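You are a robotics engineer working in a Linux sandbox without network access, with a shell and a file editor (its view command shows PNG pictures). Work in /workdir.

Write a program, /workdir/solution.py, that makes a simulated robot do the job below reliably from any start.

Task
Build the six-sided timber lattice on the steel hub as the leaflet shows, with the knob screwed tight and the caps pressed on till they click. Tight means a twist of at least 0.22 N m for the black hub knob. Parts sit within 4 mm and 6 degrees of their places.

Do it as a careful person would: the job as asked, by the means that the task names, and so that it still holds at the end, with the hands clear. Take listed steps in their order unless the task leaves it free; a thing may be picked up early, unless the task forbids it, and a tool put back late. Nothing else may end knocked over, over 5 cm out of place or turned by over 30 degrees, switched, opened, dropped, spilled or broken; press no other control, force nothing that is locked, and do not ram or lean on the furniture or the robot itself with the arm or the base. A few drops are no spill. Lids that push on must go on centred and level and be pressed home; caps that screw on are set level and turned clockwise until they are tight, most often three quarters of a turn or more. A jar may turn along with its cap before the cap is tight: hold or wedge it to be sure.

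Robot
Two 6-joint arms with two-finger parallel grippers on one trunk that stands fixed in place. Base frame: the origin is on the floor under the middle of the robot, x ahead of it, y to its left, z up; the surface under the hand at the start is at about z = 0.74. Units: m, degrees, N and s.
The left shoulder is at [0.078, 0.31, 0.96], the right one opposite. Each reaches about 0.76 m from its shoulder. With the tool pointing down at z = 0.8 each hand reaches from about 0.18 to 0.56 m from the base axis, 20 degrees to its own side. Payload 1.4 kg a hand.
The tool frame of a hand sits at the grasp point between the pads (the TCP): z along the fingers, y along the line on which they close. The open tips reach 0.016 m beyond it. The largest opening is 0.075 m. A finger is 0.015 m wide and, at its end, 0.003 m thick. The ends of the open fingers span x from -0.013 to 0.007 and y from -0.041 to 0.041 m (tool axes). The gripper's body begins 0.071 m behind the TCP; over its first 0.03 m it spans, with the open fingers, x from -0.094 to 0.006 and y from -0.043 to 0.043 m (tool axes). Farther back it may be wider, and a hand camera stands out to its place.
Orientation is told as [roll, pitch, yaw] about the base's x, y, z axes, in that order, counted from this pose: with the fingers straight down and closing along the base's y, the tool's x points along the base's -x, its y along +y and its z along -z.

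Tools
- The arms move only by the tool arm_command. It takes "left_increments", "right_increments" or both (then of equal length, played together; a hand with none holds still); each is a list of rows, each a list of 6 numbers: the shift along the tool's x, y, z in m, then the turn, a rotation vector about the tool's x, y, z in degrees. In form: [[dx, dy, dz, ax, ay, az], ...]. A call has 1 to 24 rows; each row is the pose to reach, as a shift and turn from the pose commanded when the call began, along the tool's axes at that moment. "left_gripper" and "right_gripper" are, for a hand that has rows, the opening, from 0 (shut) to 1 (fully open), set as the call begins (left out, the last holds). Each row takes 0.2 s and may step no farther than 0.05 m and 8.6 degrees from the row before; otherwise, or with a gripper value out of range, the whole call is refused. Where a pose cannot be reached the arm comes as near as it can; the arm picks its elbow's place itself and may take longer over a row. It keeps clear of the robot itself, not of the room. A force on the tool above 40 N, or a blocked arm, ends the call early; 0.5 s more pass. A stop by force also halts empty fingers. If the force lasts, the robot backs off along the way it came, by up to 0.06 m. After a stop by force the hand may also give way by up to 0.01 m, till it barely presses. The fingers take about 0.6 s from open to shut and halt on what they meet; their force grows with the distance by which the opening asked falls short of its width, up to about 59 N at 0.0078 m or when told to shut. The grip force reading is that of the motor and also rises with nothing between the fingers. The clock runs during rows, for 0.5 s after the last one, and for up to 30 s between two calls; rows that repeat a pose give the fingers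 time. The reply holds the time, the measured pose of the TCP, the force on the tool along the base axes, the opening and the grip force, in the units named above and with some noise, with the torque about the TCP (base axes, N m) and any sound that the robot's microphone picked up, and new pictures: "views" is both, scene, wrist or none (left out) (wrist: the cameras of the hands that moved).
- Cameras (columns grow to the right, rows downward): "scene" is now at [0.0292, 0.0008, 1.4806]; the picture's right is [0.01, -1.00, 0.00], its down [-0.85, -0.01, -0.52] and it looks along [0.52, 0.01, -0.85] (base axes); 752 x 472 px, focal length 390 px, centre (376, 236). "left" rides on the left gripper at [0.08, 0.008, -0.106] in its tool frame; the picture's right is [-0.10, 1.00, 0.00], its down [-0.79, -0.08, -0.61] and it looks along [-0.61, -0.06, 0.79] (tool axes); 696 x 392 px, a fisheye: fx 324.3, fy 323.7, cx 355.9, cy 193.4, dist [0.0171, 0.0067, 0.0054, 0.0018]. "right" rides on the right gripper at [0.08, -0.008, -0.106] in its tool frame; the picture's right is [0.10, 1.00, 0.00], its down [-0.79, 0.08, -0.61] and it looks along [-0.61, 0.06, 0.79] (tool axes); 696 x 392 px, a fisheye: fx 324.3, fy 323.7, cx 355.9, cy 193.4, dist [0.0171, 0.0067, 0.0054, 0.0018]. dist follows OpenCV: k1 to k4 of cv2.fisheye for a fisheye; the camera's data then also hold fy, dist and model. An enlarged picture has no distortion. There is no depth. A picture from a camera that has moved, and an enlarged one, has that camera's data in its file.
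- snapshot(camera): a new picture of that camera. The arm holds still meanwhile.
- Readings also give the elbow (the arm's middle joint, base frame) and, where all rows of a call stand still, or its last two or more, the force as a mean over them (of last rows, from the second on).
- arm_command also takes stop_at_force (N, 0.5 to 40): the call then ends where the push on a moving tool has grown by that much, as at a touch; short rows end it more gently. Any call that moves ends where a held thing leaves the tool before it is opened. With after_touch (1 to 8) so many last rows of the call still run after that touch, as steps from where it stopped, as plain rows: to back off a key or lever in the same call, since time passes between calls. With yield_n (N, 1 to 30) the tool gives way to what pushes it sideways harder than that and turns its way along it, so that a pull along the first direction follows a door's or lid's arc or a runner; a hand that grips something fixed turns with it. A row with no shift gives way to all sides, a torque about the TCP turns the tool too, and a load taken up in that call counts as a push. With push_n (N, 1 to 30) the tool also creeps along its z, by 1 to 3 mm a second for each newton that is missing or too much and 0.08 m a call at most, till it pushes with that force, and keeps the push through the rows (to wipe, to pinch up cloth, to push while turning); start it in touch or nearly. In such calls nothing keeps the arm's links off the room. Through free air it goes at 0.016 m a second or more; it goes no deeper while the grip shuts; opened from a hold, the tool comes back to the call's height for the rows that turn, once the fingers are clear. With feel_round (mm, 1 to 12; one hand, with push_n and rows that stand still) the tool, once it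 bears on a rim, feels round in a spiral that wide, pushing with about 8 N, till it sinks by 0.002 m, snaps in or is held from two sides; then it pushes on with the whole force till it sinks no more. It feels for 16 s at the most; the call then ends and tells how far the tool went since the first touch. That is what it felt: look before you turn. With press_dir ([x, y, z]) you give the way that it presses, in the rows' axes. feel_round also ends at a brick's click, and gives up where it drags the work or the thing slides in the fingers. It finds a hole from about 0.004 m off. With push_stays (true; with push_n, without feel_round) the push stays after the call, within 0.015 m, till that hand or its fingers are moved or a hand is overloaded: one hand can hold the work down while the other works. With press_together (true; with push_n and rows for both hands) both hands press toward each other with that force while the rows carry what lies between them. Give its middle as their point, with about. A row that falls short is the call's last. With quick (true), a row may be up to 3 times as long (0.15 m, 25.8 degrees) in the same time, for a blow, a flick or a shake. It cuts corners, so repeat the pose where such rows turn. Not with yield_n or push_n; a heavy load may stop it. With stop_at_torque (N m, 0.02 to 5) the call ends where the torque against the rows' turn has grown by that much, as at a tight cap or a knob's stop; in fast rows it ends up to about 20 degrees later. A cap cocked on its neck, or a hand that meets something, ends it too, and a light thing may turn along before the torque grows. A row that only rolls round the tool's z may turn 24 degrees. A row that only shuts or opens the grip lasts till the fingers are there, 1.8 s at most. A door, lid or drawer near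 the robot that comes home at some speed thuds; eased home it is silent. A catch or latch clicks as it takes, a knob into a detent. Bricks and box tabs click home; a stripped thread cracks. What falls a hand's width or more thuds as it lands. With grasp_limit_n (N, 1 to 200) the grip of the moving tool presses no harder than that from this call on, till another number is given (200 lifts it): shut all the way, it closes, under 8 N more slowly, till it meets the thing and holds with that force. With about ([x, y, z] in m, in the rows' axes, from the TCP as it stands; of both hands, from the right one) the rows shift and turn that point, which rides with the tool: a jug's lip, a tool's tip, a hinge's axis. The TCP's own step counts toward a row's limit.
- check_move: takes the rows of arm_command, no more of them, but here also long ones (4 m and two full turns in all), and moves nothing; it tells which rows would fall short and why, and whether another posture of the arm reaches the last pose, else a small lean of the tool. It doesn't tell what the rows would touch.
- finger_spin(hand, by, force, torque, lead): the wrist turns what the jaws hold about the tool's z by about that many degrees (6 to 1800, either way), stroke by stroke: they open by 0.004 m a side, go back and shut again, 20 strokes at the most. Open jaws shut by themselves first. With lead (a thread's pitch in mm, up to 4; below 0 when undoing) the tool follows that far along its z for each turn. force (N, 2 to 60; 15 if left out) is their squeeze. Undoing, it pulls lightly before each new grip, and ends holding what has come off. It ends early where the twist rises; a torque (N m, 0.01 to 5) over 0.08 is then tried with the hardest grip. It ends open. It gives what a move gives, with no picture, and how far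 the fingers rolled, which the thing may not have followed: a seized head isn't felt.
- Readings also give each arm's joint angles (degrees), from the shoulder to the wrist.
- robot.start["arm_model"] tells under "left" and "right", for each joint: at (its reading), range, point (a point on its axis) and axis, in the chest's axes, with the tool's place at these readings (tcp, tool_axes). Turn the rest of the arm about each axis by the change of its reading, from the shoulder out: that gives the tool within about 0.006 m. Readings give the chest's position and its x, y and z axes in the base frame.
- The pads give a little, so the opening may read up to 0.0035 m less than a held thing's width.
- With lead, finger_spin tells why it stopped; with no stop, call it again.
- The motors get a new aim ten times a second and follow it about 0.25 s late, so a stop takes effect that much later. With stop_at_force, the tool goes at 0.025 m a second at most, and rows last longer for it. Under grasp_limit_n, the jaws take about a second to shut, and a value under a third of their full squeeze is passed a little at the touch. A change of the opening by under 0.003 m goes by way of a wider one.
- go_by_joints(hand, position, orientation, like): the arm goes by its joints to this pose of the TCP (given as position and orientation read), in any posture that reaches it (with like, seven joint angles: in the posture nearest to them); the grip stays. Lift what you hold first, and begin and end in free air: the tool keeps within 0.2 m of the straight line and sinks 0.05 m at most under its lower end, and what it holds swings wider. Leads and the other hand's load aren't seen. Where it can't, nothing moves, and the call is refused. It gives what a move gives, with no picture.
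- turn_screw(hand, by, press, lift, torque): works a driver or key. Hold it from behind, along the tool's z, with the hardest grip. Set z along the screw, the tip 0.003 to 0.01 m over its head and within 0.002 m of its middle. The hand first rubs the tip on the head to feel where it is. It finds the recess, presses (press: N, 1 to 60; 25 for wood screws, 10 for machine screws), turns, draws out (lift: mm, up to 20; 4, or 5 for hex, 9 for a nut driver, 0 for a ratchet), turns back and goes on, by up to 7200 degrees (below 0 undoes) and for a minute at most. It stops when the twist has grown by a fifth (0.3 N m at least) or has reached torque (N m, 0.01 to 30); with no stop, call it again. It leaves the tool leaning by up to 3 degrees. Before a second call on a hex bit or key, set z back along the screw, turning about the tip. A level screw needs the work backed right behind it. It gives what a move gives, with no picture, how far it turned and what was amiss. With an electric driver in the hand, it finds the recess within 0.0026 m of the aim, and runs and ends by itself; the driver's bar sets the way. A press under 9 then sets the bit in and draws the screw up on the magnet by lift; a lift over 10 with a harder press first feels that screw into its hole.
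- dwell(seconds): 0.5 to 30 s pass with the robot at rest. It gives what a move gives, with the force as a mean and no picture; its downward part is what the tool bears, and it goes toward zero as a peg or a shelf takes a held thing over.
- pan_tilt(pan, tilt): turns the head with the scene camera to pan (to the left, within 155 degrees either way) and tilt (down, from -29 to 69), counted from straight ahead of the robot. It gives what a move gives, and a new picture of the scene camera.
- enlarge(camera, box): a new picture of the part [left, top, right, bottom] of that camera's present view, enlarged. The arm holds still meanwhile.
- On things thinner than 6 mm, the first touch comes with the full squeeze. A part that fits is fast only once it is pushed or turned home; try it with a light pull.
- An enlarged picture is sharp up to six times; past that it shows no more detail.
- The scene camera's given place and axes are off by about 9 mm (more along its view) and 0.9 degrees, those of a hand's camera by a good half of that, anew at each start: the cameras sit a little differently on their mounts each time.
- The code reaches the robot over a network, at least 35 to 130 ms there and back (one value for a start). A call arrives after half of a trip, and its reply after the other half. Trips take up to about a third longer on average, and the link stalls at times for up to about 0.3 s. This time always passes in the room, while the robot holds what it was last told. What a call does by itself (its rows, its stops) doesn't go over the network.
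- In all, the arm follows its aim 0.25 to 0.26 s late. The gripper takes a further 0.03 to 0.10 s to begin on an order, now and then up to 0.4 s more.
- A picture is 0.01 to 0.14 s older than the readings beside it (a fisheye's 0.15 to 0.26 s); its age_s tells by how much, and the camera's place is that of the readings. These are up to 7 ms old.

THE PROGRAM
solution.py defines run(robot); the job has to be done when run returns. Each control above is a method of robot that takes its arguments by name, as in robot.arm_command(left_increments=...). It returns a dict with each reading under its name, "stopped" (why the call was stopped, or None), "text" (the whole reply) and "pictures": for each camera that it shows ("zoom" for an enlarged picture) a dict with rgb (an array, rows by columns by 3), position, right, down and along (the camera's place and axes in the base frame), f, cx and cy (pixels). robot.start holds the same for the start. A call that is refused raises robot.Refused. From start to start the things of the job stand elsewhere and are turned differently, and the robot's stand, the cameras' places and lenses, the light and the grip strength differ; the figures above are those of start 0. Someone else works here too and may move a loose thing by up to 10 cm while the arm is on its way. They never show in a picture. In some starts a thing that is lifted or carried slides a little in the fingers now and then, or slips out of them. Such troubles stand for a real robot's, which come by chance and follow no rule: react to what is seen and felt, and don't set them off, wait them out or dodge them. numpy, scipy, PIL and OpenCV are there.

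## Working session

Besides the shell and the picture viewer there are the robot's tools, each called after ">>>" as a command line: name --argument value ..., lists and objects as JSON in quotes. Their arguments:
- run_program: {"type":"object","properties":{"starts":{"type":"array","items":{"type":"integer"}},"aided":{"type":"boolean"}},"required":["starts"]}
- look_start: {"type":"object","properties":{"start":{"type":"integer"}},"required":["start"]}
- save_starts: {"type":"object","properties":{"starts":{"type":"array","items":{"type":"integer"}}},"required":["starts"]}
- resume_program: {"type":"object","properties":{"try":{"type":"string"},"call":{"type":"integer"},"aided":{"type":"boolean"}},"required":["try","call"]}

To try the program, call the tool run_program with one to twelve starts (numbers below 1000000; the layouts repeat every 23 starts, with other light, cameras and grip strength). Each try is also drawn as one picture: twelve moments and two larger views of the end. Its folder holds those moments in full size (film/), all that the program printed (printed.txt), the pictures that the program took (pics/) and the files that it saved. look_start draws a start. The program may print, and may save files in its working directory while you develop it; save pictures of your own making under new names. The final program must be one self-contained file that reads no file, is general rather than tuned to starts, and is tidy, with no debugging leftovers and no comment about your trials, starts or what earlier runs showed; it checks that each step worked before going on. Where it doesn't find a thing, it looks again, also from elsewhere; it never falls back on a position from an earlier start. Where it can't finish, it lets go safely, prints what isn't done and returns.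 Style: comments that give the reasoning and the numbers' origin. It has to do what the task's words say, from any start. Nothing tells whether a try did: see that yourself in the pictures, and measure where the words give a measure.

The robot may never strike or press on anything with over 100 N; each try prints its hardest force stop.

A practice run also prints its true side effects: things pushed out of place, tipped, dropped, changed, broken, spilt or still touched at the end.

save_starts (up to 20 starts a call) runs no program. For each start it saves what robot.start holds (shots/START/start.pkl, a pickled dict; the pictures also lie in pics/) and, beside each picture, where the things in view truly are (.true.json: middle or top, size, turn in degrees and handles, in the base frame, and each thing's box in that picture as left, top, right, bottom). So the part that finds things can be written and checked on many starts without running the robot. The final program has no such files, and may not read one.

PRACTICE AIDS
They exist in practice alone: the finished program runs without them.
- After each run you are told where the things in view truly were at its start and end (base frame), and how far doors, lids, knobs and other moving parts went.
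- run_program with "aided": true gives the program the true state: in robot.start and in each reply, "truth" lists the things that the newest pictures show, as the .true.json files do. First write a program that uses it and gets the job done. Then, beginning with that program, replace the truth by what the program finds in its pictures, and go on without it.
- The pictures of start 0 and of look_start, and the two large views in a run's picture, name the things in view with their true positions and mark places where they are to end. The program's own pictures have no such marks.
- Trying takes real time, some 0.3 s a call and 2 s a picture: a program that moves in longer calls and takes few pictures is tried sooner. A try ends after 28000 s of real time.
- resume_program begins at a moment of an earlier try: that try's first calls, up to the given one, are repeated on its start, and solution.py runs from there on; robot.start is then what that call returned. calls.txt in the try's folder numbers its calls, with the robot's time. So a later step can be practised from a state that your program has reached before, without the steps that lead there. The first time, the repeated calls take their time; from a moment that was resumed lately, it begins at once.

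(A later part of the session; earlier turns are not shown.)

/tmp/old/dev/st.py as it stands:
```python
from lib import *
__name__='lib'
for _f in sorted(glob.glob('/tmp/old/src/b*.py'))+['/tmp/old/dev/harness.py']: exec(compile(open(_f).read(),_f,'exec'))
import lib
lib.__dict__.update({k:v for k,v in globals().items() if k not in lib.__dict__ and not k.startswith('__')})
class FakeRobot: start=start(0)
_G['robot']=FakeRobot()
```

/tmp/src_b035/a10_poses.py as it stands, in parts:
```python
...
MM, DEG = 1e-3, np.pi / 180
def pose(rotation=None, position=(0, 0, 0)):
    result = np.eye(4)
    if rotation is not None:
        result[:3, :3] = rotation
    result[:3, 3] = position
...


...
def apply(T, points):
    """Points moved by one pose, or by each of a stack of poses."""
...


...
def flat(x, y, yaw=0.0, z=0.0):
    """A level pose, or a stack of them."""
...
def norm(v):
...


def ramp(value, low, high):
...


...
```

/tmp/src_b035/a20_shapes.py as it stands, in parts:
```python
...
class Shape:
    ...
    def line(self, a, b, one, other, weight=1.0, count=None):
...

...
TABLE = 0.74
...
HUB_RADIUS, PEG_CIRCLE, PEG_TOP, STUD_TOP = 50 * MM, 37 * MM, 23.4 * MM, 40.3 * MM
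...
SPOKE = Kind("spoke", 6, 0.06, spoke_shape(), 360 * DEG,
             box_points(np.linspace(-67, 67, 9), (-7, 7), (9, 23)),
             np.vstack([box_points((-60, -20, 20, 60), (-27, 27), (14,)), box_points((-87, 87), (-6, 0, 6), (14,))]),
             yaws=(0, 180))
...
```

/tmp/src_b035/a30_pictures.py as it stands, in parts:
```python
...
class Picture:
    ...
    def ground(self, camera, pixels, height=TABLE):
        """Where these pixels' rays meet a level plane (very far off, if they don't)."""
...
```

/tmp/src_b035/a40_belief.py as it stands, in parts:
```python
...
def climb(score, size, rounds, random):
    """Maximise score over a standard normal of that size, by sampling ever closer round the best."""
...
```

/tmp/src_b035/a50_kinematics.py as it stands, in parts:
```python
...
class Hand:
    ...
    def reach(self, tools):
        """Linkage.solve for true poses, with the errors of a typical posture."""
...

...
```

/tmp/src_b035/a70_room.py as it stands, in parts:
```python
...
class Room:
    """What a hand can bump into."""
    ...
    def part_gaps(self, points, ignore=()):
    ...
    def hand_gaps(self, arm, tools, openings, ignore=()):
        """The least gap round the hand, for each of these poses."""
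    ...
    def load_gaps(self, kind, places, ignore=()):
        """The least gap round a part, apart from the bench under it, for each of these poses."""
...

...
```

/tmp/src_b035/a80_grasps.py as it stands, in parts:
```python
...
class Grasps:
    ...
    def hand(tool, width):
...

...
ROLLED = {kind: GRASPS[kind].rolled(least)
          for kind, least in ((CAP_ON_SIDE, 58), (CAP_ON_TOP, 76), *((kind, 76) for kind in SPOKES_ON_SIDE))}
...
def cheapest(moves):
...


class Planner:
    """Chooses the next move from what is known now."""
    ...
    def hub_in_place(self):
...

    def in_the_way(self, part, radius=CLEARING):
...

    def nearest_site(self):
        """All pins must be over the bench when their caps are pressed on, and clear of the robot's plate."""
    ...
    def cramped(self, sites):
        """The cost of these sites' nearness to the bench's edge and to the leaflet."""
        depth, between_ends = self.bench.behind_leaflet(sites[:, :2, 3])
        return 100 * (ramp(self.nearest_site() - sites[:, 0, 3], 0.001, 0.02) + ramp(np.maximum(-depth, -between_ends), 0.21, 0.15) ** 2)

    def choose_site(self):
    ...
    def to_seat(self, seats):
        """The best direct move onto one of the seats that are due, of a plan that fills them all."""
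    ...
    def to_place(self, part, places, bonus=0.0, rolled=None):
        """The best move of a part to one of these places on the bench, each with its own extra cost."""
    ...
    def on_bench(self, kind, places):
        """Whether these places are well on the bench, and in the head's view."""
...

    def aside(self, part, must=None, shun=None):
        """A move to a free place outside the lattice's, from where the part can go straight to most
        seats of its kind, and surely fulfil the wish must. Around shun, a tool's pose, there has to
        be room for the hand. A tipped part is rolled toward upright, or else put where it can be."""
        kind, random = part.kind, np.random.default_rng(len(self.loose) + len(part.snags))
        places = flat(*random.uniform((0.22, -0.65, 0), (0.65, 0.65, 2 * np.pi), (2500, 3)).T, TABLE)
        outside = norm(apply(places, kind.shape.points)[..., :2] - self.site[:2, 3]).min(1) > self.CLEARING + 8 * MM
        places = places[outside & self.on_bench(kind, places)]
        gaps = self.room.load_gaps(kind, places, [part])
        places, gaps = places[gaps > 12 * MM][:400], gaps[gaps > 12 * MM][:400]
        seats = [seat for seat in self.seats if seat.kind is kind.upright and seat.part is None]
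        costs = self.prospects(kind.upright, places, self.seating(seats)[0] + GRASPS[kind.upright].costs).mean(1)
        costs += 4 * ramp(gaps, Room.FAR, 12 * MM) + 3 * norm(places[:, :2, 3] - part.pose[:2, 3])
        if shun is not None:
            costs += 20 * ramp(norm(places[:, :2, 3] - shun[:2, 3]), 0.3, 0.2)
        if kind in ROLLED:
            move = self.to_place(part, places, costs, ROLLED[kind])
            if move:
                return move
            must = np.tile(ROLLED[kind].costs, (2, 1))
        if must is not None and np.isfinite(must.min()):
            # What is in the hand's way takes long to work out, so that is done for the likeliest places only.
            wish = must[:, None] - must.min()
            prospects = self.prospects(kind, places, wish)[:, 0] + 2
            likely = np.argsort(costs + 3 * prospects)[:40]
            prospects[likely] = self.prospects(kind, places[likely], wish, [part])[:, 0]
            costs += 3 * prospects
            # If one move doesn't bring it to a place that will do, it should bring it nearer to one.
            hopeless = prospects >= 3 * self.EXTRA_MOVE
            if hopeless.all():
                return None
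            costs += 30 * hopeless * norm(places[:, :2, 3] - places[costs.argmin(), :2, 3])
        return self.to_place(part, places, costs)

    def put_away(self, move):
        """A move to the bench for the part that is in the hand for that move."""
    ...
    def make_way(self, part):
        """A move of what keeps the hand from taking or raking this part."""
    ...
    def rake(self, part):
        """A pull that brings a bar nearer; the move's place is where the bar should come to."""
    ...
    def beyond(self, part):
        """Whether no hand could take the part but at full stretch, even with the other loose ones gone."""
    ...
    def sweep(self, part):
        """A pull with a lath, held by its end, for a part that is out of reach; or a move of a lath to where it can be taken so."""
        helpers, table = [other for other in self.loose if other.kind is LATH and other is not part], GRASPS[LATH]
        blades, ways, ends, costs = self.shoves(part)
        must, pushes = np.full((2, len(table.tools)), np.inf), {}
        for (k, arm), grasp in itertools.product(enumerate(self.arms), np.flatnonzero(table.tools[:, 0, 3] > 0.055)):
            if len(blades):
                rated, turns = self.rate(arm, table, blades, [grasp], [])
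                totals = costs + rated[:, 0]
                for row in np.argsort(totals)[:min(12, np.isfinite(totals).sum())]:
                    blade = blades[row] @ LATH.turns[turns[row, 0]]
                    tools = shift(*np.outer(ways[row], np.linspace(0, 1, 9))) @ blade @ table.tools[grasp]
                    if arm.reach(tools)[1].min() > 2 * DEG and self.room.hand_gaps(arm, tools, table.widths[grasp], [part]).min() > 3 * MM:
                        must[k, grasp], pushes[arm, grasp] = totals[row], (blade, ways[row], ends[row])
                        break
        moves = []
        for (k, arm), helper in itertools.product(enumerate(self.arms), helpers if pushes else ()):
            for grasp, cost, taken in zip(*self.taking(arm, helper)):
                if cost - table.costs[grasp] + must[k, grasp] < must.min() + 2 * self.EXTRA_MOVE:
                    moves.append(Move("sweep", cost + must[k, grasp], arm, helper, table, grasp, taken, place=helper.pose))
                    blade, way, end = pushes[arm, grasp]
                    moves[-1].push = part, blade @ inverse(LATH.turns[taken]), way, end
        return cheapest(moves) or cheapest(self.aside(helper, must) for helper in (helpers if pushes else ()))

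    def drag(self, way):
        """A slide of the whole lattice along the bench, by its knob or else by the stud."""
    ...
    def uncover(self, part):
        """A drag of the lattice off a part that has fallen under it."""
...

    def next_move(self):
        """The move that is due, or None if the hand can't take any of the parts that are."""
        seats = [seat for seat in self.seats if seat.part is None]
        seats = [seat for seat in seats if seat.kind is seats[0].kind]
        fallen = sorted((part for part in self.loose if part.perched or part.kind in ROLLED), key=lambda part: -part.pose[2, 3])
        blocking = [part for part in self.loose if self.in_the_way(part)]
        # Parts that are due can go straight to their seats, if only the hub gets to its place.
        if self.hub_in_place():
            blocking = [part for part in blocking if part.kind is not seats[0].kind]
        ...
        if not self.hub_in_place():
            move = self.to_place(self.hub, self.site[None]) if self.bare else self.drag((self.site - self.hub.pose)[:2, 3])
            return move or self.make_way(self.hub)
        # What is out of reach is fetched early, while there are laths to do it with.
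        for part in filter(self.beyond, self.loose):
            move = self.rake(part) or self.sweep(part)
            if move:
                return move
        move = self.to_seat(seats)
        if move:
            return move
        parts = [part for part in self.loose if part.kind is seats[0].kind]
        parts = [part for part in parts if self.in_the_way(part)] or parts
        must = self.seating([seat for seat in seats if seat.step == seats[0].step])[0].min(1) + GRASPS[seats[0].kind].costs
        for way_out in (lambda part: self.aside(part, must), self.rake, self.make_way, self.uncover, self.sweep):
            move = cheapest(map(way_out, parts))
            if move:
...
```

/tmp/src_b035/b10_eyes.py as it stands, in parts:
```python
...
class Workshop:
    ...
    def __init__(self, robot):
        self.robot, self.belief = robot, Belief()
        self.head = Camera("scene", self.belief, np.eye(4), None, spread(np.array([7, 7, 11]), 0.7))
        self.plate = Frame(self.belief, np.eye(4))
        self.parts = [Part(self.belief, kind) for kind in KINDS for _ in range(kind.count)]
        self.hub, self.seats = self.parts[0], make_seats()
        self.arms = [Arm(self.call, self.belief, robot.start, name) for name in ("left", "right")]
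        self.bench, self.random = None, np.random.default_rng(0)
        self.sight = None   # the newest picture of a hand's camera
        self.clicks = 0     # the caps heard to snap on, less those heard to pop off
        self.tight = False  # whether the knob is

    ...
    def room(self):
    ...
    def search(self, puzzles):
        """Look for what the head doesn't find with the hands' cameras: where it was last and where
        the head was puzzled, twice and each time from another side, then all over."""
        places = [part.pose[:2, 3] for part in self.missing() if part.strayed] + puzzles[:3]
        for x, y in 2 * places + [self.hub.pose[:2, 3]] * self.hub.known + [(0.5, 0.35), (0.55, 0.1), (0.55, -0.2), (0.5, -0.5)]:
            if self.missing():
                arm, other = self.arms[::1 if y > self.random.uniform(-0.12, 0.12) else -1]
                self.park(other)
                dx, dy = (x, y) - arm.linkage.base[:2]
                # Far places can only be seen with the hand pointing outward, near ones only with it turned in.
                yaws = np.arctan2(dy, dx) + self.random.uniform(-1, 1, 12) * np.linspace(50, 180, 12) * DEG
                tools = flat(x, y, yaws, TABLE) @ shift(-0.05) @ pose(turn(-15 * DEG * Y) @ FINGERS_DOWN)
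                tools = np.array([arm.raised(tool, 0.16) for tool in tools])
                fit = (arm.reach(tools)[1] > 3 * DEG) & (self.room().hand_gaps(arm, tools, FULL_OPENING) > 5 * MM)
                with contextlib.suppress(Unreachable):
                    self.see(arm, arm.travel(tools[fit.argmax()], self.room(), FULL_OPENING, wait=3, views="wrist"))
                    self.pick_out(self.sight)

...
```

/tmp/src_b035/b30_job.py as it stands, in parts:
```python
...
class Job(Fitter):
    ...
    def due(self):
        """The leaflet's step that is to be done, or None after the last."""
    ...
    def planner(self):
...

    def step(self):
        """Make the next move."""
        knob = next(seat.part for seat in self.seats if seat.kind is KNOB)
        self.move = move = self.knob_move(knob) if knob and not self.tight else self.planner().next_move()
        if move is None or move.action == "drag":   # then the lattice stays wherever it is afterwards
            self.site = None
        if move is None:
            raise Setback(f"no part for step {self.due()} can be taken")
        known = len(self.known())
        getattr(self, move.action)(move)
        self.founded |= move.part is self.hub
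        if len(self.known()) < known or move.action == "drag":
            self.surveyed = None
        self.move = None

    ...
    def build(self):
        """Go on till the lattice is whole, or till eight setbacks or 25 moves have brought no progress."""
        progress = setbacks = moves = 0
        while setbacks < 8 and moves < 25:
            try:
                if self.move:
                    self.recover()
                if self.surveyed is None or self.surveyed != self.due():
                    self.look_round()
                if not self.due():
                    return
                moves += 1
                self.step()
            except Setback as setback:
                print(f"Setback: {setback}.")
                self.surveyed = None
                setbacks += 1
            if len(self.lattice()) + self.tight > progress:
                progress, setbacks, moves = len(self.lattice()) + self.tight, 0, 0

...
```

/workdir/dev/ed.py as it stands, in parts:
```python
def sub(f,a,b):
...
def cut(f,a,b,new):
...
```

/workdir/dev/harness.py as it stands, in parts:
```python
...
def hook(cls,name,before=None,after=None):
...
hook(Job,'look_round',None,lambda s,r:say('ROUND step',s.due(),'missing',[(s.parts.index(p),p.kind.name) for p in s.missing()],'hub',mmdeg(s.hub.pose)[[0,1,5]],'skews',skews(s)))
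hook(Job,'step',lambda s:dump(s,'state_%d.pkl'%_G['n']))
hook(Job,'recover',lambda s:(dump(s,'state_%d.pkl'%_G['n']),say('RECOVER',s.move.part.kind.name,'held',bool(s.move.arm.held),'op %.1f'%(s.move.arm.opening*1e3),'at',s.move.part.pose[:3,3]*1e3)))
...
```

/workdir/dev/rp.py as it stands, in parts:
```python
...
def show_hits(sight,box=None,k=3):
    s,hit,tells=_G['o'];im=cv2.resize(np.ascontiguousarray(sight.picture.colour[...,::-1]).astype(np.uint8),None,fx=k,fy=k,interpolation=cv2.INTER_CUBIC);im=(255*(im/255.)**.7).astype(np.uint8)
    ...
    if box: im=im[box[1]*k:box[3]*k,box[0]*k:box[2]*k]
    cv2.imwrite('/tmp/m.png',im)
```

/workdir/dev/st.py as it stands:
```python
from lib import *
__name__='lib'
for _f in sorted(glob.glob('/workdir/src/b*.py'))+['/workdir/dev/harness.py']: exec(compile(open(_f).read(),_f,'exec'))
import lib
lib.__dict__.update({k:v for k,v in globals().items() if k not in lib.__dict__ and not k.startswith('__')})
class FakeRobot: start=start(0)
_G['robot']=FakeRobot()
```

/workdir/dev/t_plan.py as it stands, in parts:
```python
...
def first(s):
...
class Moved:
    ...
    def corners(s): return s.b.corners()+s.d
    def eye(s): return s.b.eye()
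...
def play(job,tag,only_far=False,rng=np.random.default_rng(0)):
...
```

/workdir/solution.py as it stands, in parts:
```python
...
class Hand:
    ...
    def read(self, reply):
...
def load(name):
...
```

```bash
cd /workdir; cat src/a00_head.py; grep -n "random" src/*.py; cat > /tmp/e1.py <<'EOF'
from ed import *
f='src/a80_grasps.py'
cut(f,'    def aside(self, part, must=None, shun=None):','        seats = [seat for seat in self.seats if seat.kind is kind.upright','''    def aside(self, part, must=None, shun=None, passing=False):
        """A move to a free place outside the lattice's, from where the part can go straight to most
        seats of its kind, and surely fulfil the wish must. Around shun, a tool's pose, there has to
        be room for the hand. A tipped part is rolled toward upright, or else put where it can be.
        One that is only passing from hand to hand may lie in the lattice's place meanwhile."""
        kind = part.kind
        places = flat(*RANDOM.uniform((0.22, -0.65, 0), (0.65, 0.65, 2 * np.pi), (5000, 3)).T, TABLE)
        places = places[self.on_bench(kind, places)]
        inside = norm(apply(places, kind.shape.points)[..., :2] - self.site[:2, 3]).min(1) < self.CLEARING + 8 * MM
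        gaps = self.room.load_gaps(kind, places, [part])
        free = np.flatnonzero((gaps > 12 * MM) & (passing | ~inside))[:400]
        places, gaps, inside = places[free], gaps[free], inside[free]
''')
sub(f,'''        costs += 4 * ramp(gaps, Room.FAR, 12 * MM) + 3 * norm(places[:, :2, 3] - part.pose[:2, 3])
''','''        costs += 4 * ramp(gaps, Room.FAR, 12 * MM) + 3 * norm(places[:, :2, 3] - part.pose[:2, 3]) + self.EXTRA_MOVE * inside
''')
cut(f,'''            # If one move doesn't bring it to a place that will do''','        return self.to_place(part, places, costs)\n\n    def put_away','''            # If one move doesn't bring it to a place that will do, it must bring it 5 cm nearer to one.
            hopeless = prospects >= 3 * self.EXTRA_MOVE
            if hopeless.all():
                return None
            goal = places[~hopeless][costs[~hopeless].argmin(), :2, 3]
            ways = norm(places[:, :2, 3] - goal)
            costs += 30 * hopeless * ways
            costs[hopeless & (passing | (ways > norm(part.pose[:2, 3] - goal) - 0.05))] = np.inf
''')
sub(f,'cheapest(self.aside(helper, must) for helper in (helpers if pushes else ()))','cheapest(self.aside(helper, must, passing=True) for helper in (helpers if pushes else ()))')
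sub(f,'''        return 100 * (ramp(self.nearest_site() - sites[:, 0, 3], 0.001, 0.02) + ramp(np.maximum(-depth, -between_ends), 0.21, 0.15) ** 2)
''','''        leaflet = np.maximum(-depth, -between_ends)
        return 100 * (ramp(self.nearest_site() - sites[:, 0, 3], 0.001, 0.02) + ramp(leaflet, 0.21, 0.15) ** 2)
''')
sub(f,'''                    if arm.reach(tools)[1].min() > 2 * DEG and self.room.hand_gaps(arm, tools, table.widths[grasp], [part]).min() > 3 * MM:
''','''                    reached = arm.reach(tools)[1].min() > 2 * DEG
                    if reached and self.room.hand_gaps(arm, tools, table.widths[grasp], [part]).min() > 3 * MM:
''')
cut(f,'    def next_move(self):','        move = self.to_seat(seats)','''    def make_room(self, part):
        """A move toward getting this part to a proper place on the bench."""
        return self.aside(part) or self.rake(part) or self.make_way(part) or self.uncover(part)

    def next_move(self, fetch=True):
        """The move that is due, or None if the hand can't take any of the parts that are."""
        seats = [seat for seat in self.seats if seat.part is None]
        seats = [seat for seat in seats if seat.kind is seats[0].kind]
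        fallen = sorted((part for part in self.loose if part.perched or part.kind in ROLLED), key=lambda part: -part.pose[2, 3])
        blocking = [part for part in self.loose if self.in_the_way(part)]
        # Parts that are due can go straight to their seats, if only the hub gets to its place.
        if self.hub_in_place():
            blocking = [part for part in blocking if part.kind is not seats[0].kind]
        elif self.bare:
            blocking = [part for part in blocking if part.kind is not SPOKE or self.in_the_way(part, HUB_RADIUS + 15 * MM)]
        # What is out of reach is fetched early, while there are laths to do it with and room to pass one over.
        fetches = (self.rake(part) or self.sweep(part) for part in self.loose if fetch and self.beyond(part))
        move = next(filter(None, itertools.chain(map(self.make_room, fallen), fetches, map(self.make_room, blocking))), None)
        if move:
            return move
        if not self.hub_in_place():
            move = self.to_place(self.hub, self.site[None]) if self.bare else self.drag((self.site - self.hub.pose)[:2, 3])
            return move or self.make_way(self.hub)
''')
f='src/b10_eyes.py'
sub(f,'self.bench, self.random = None, np.random.default_rng(0)','self.bench = None')
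sub(f,'y > self.random.uniform','y > RANDOM.uniform')
sub(f,'+ self.random.uniform(-1','+ RANDOM.uniform(-1')
f='src/b30_job.py'
sub(f,'''    def step(self):
        """Make the next move."""''','''    def step(self, fetch):
        """Make the next move; without fetch, parts that are out of reach wait till they are due."""''')
sub(f,'self.planner().next_move()','self.planner().next_move(fetch)')
sub(f,'''eight setbacks or 25 moves''','''eight setbacks or 30 moves''')
sub(f,'moves < 25','moves < 30')
sub(f,'''                self.step()
''','''                self.step(fetch=moves <= 15)
''')
sub('dev/harness.py',"hook(Job,'step',lambda s:dump","hook(Job,'step',lambda s,*a,**k:dump")
EOF
PYTHONPATH=$PYTHONPATH:dev python3 /tmp/e1.py; head -30 src/a10_poses.py
```

```text
"""Builds the six-sided timber lattice on the steel hub, in the leaflet's order: six spokes on the
hub's pegs, the knob screwed tight, three lower and three upper laths on the pins, six caps.

The parts are found by fitting their outlines to the pictures. One Kalman filter holds their places
together with the errors of the cameras and of the arms' readings, so each picture improves them
all. A planner picks the next move from what is known then; each move is checked by the fingers'
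opening, by a picture or by a sound, and after a setback the robot looks round and plans anew.

Units are metres, radians and newtons. A pose is a 4 x 4 matrix, in the base frame unless told otherwise.
"""
import contextlib
import copy
import itertools

import cv2
import numpy as np
from scipy import ndimage
from scipy.optimize import linear_sum_assignment
from scipy.spatial import ConvexHull
from scipy.spatial.transform import Rotation

src/a40_belief.py:118:def climb(score, size, rounds, random):
src/a40_belief.py:122:        tries = mean + random.standard_normal((min(400 * size, 3000), size)) @ root.T
src/a40_belief.py:139:        self.random = np.random.default_rng(0)
src/a40_belief.py:216:        return climb(score, rates[0].shape[1], np.geomspace(np.clip(doubt / 2.5, 2.5, 12), 2, 5), self.random)
src/a40_belief.py:232:        return climb(score, across.shape[1], (1.2, 0.8, 0.4), self.random)
src/a40_belief.py:381:            tries = best + self.random.standard_normal((400, 3)) * steps
src/a80_grasps.py:314:        kind, random = part.kind, np.random.default_rng(len(self.loose) + len(part.snags))
src/a80_grasps.py:315:        places = flat(*random.uniform((0.22, -0.65, 0), (0.65, 0.65, 2 * np.pi), (2500, 3)).T, TABLE)
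src/b10_eyes.py:16:        self.bench, self.random = None, np.random.default_rng(0)
src/b10_eyes.py:167:                arm, other = self.arms[::1 if y > self.random.uniform(-0.12, 0.12) else -1]
src/b10_eyes.py:171:                yaws = np.arctan2(dy, dx) + self.random.uniform(-1, 1, 12) * np.linspace(50, 180, 12) * DEG

# ----------------------------------------------------------------------------
# Poses (4 x 4 matrices)
# ----------------------------------------------------------------------------

X, Y, UP = np.eye(3)
FINGERS_DOWN = np.diag([-1.0, 1.0, -1.0])   # the tool's axes at roll = pitch = yaw = 0
MM, DEG = 1e-3, np.pi / 180


def pose(rotation=None, position=(0, 0, 0)):
    result = np.eye(4)
    if rotation is not None:
        result[:3, :3] = rotation
    result[:3, 3] = position
    return result


def inverse(T):
    return pose(T[:3, :3].T, -T[:3, :3].T @ T[:3, 3])


def apply(T, points):
    """Points moved by one pose, or by each of a stack of poses."""
    points = np.asarray(points, float)
    origin = T[..., :3, 3] if T.ndim == 2 else T[:, None, :3, 3]
    return points @ np.swapaxes(T[..., :3, :3], -1, -2) + origin


def turn(vector):
```

```bash
cd /workdir; sed -n 112,145p src/a40_belief.py; cat > /tmp/e2.py <<'EOF'
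from ed import *
sub('src/a10_poses.py','MM, DEG = 1e-3, np.pi / 180\n','MM, DEG = 1e-3, np.pi / 180\nRANDOM = np.random.default_rng(0)   # for the searches that go by trial\n')
f='src/a40_belief.py'
sub(f,'def climb(score, size, rounds, random):','def climb(score, size, rounds):')
sub(f,'mean + random.standard_normal','mean + RANDOM.standard_normal')
sub(f,'        self.random = np.random.default_rng(0)\n','')
sub(f,', 2, 5), self.random)',', 2, 5))')
sub(f,'(1.2, 0.8, 0.4), self.random)','(1.2, 0.8, 0.4))')
sub(f,'best + self.random.standard_normal','best + RANDOM.standard_normal')
sub('src/a10_poses.py','for the searches that go by trial','for the searches that go by sampling')
EOF
PYTHONPATH=$PYTHONPATH:dev python3 /tmp/e2.py; sh dev/mk.sh; python3 dev/names.py solution.py; cd dev; cat > /tmp/t3.py <<'EOF'
import sys;sys.argv=['x','none']
exec(open('t_plan.py').read())
for n in (40,114):
    job=load(f'../runs/035_start92/state_{n}.pkl')
    if n==114: job.site=job.hub.pose
    play(job,'92/%d'%n)
EOF
time PYTHONPATH=$PYTHONPATH:. OMP_NUM_THREADS=1 python3 /tmp/t3.py
```

```text
    def lay_flat(self, sigma):
        x, y, _ = self.pose[:3, 3]
        self.put(flat(x, y, heading(self.pose), TABLE), None, sigma)


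def climb(score, size, rounds, random):
    """Maximise score over a standard normal of that size, by sampling ever closer round the best."""
    mean, root = np.zeros(size), np.eye(size)
    for level in rounds:
        tries = mean + random.standard_normal((min(400 * size, 3000), size)) @ root.T
        best = tries[np.argsort(0.004 * np.square(tries).sum(1) - score(tries, level))[:15 + 3 * size]]
        mean = best[:8].mean(0)
        root = np.linalg.cholesky(np.atleast_2d(np.cov(best.T)) * 1.5 + 1e-8 * np.eye(size))
    return mean


class Sight:
    """A picture in which things are fitted; what fits goes into the belief."""

    GOOD = 0.5     # true fits have 0.6 to 0.95 of their points on edges, false ones under 0.4
    SLACK = 0.35   # mm by which a true outline may be off its edge

    def __init__(self, picture, camera, things, screens):
        self.picture, self.camera, self.belief = picture, camera, camera.belief
        self.things = things       # all that may be in view
        self.screens = screens     # the frames and shapes of what only hides things
        self.random = np.random.default_rng(0)

    def bodies(self, x):
        """The shape and pose of all that may hide something."""
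        shapes = {thing: thing.kind.shape for thing in self.things} | self.screens
        return {frame: (shape, frame.locate(x)[0]) for frame, shape in shapes.items()}

attrs? ['Refused', '__self__', '_reconstructor', 'as_matrix', 'as_rotvec', 'basename', 'default_rng', 'equations', 'format_exc', 'from_euler', 'from_matrix', 'getrusage', 'head_hues', 'ru_maxrss', 'suppress']
unused? ['carry', 'mount', 'persistent_id', 'persistent_load', 'random', 'reducer_override', 'rel', 'run', 'screw']
92/40 [42  2] 30 t2+35/8 lR>9 lLSW-2(s765>753) sL>5/46 lR>5 hR>0 sL1 sL1 sL1 sR1 sL12/36 sL>20/60 sL1 kR>3 kR1 lR1 lR1 lR2/36 lR0 lR0 lR>7/46 lL0 cL1 cL1 cL1 cL>7/46 cR1 cL>6/46 cL2 cL>7/46 cR2
92/114 [42  2] 28 t0+32/8 lR>12 lLSW-2(s765>754) lR>5 sL1 sL1 sL0 sR1 sL11/36 sL>21/60 sL1 kR>3 kR1 lR0 lR1 lR3/36 lR0 lR0 lR>11/46 lL0 cL1 cL1 cL1 cL>7/46 cR1 cL>7/46 cL2 cL>7/46 cR2
real	1m10.558s
user	1m7.265s
sys	0m3.272s
```

```bash
cd /workdir/dev; cat > /tmp/t4.py <<'EOF'
import sys;sys.argv=['x','none']
exec(open('t_plan.py').read())
import matplotlib
EOF
cat > /tmp/t4.py <<'EOF'
import sys;sys.argv=['x','none']
exec(open('t_plan.py').read())
im=np.full((3*330,4*460,3),255,np.uint8)
col={'hub':(0,0,0),'spoke':(0,50,130),'knob':(255,0,0),'lath':(0,200,200),'cap':(0,0,255)}
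al=np.full((330*2,460*2,3),255,np.uint8)
for s in range(12):
    job,f=first(s);c=job.bench.corners();pl=Planner(job.arms,job.bench,job.parts,job.seats)
    ends=job.bench.picture.ground(job.bench.eye(),job.bench.foot_pixels)[:,:2]
    print(s,np.round(f*1e3),np.round(c*1e3).astype(int).tolist(),np.round((ends-f)*1e3).astype(int).tolist(),sum(p.known for p in job.parts))
    px=lambda p:(int((s%4)*460+230-p[1]*330),int((s//4)*330+320-(p[0]-.15)*330))
    cv2.polylines(im,[np.array([px(p) for p in c])],True,(200,100,0));cv2.line(im,px(ends[0]),px(ends[1]),(0,150,0),2)
    for a in job.arms: cv2.circle(im,px(a.linkage.base),4,(0,0,0),-1)
    gs=[]
    for p in job.parts:
        if not p.known: continue
        h=cv2.convexHull(np.array([px(q) for q in apply(p.pose,p.kind.shape.points)]));cv2.fillPoly(im,[h],col[p.kind.name])
        if p is not job.hub and pl.beyond(p): cv2.circle(im,px(p.pose[:2,3]),10,(255,0,255),1)
        gs.append(Room(job.bench,job.arms,[q for q in job.parts if q.known]).part_gaps(apply(p.pose,p.kind.shape.points),[p]).min())
    print('   gaps',np.round(np.sort(gs)*1e3).astype(int))
    cv2.putText(im,str(s),((s%4)*460+5,(s//4)*330+20),0,.6,(0,0,0),2)
cv2.imwrite('/tmp/m.png',im)
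EOF
PYTHONPATH=$PYTHONPATH:. OMP_NUM_THREADS=1 python3 /tmp/t4.py
```

```text
0 [276.0 -88.0] [[277, -690], [978, -684], [987, 516], [275, 514]] [[488, -215], [496, 208]] 20
   gaps [14 17 24 26 26 29 29 30 30 30 30 30 30 30 30 30 30 30 30 30]
1 [180.0 117.0] [[176, 727], [184, -493], [890, -480], [877, 719]] [[492, -204], [498, 220]] 20
   gaps [25 30 30 30 30 30 30 30 30 30 30 30 30 30 30 30 30 30 30 30]
2 [186.0 -24.0] [[183, -622], [887, -631], [884, 575], [189, 574]] [[426, -227], [461, 194]] 20
   gaps [17 22 23 25 25 29 29 30 30 30 30 30 30 30 30 30 30 30 30 30]
3 [187.0 115.0] [[185, -486], [876, -492], [884, 719], [189, 716]] [[463, -227], [491, 194]] 20
   gaps [23 24 24 24 25 25 29 29 30 30 30 30 30 30 30 30 30 30 30 30]
4 [289.0  19.0] [[287, -580], [1014, -589], [997, 612], [292, 618]] [[495, -190], [501, 234]] 20
   gaps [20 22 24 25 27 30 30 30 30 30 30 30 30 30 30 30 30 30 30 30]
5 [190.0 219.0] [[186, 824], [194, -387], [894, -380], [886, 821]] [[476, -143], [478, 286]] 20
   gaps [19 19 21 24 29 30 30 30 30 30 30 30 30 30 30 30 30 30 30 30]
6 [183.0 114.0] [[180, 716], [186, -487], [901, -484], [878, 713]] [[472, -210], [472, 216]] 20
   gaps [13 14 29 30 30 30 30 30 30 30 30 30 30 30 30 30 30 30 30 30]
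7 [228.0 171.0] [[226, -431], [931, -429], [938, 767], [229, 773]] [[451, -233], [447, 192]] 20
   gaps [17 23 27 28 30 30 30 30 30 30 30 30 30 30 30 30 30 30 30 30]
8 [231.0 -77.0] [[222, 526], [240, -680], [942, -663], [936, 536]] [[480, -201], [474, 225]] 20
   gaps [22 24 25 30 30 30 30 30 30 30 30 30 30 30 30 30 30 30 30 30]
9 [ 235.0 -129.0] [[233, -730], [940, -731], [937, 466], [237, 471]] [[477, -205], [479, 218]] 20
   gaps [26 29 30 30 30 30 30 30 30 30 30 30 30 30 30 30 30 30 30 30]
10 [224.0  21.0] [[216, 623], [232, -580], [935, -569], [918, 630]] [[500, -221], [466, 201]] 20
   gaps [26 27 30 30 30 30 30 30 30 30 30 30 30 30 30 30 30 30 30 30]
11 [187.0  24.0] [[187, -580], [899, -574], [883, 618], [186, 627]] [[478, -203], [491, 223]] 20
   gaps [20 23 23 27 29 29 30 30 30 30 30 30 30 30 30 30 30 30 30 30]
```

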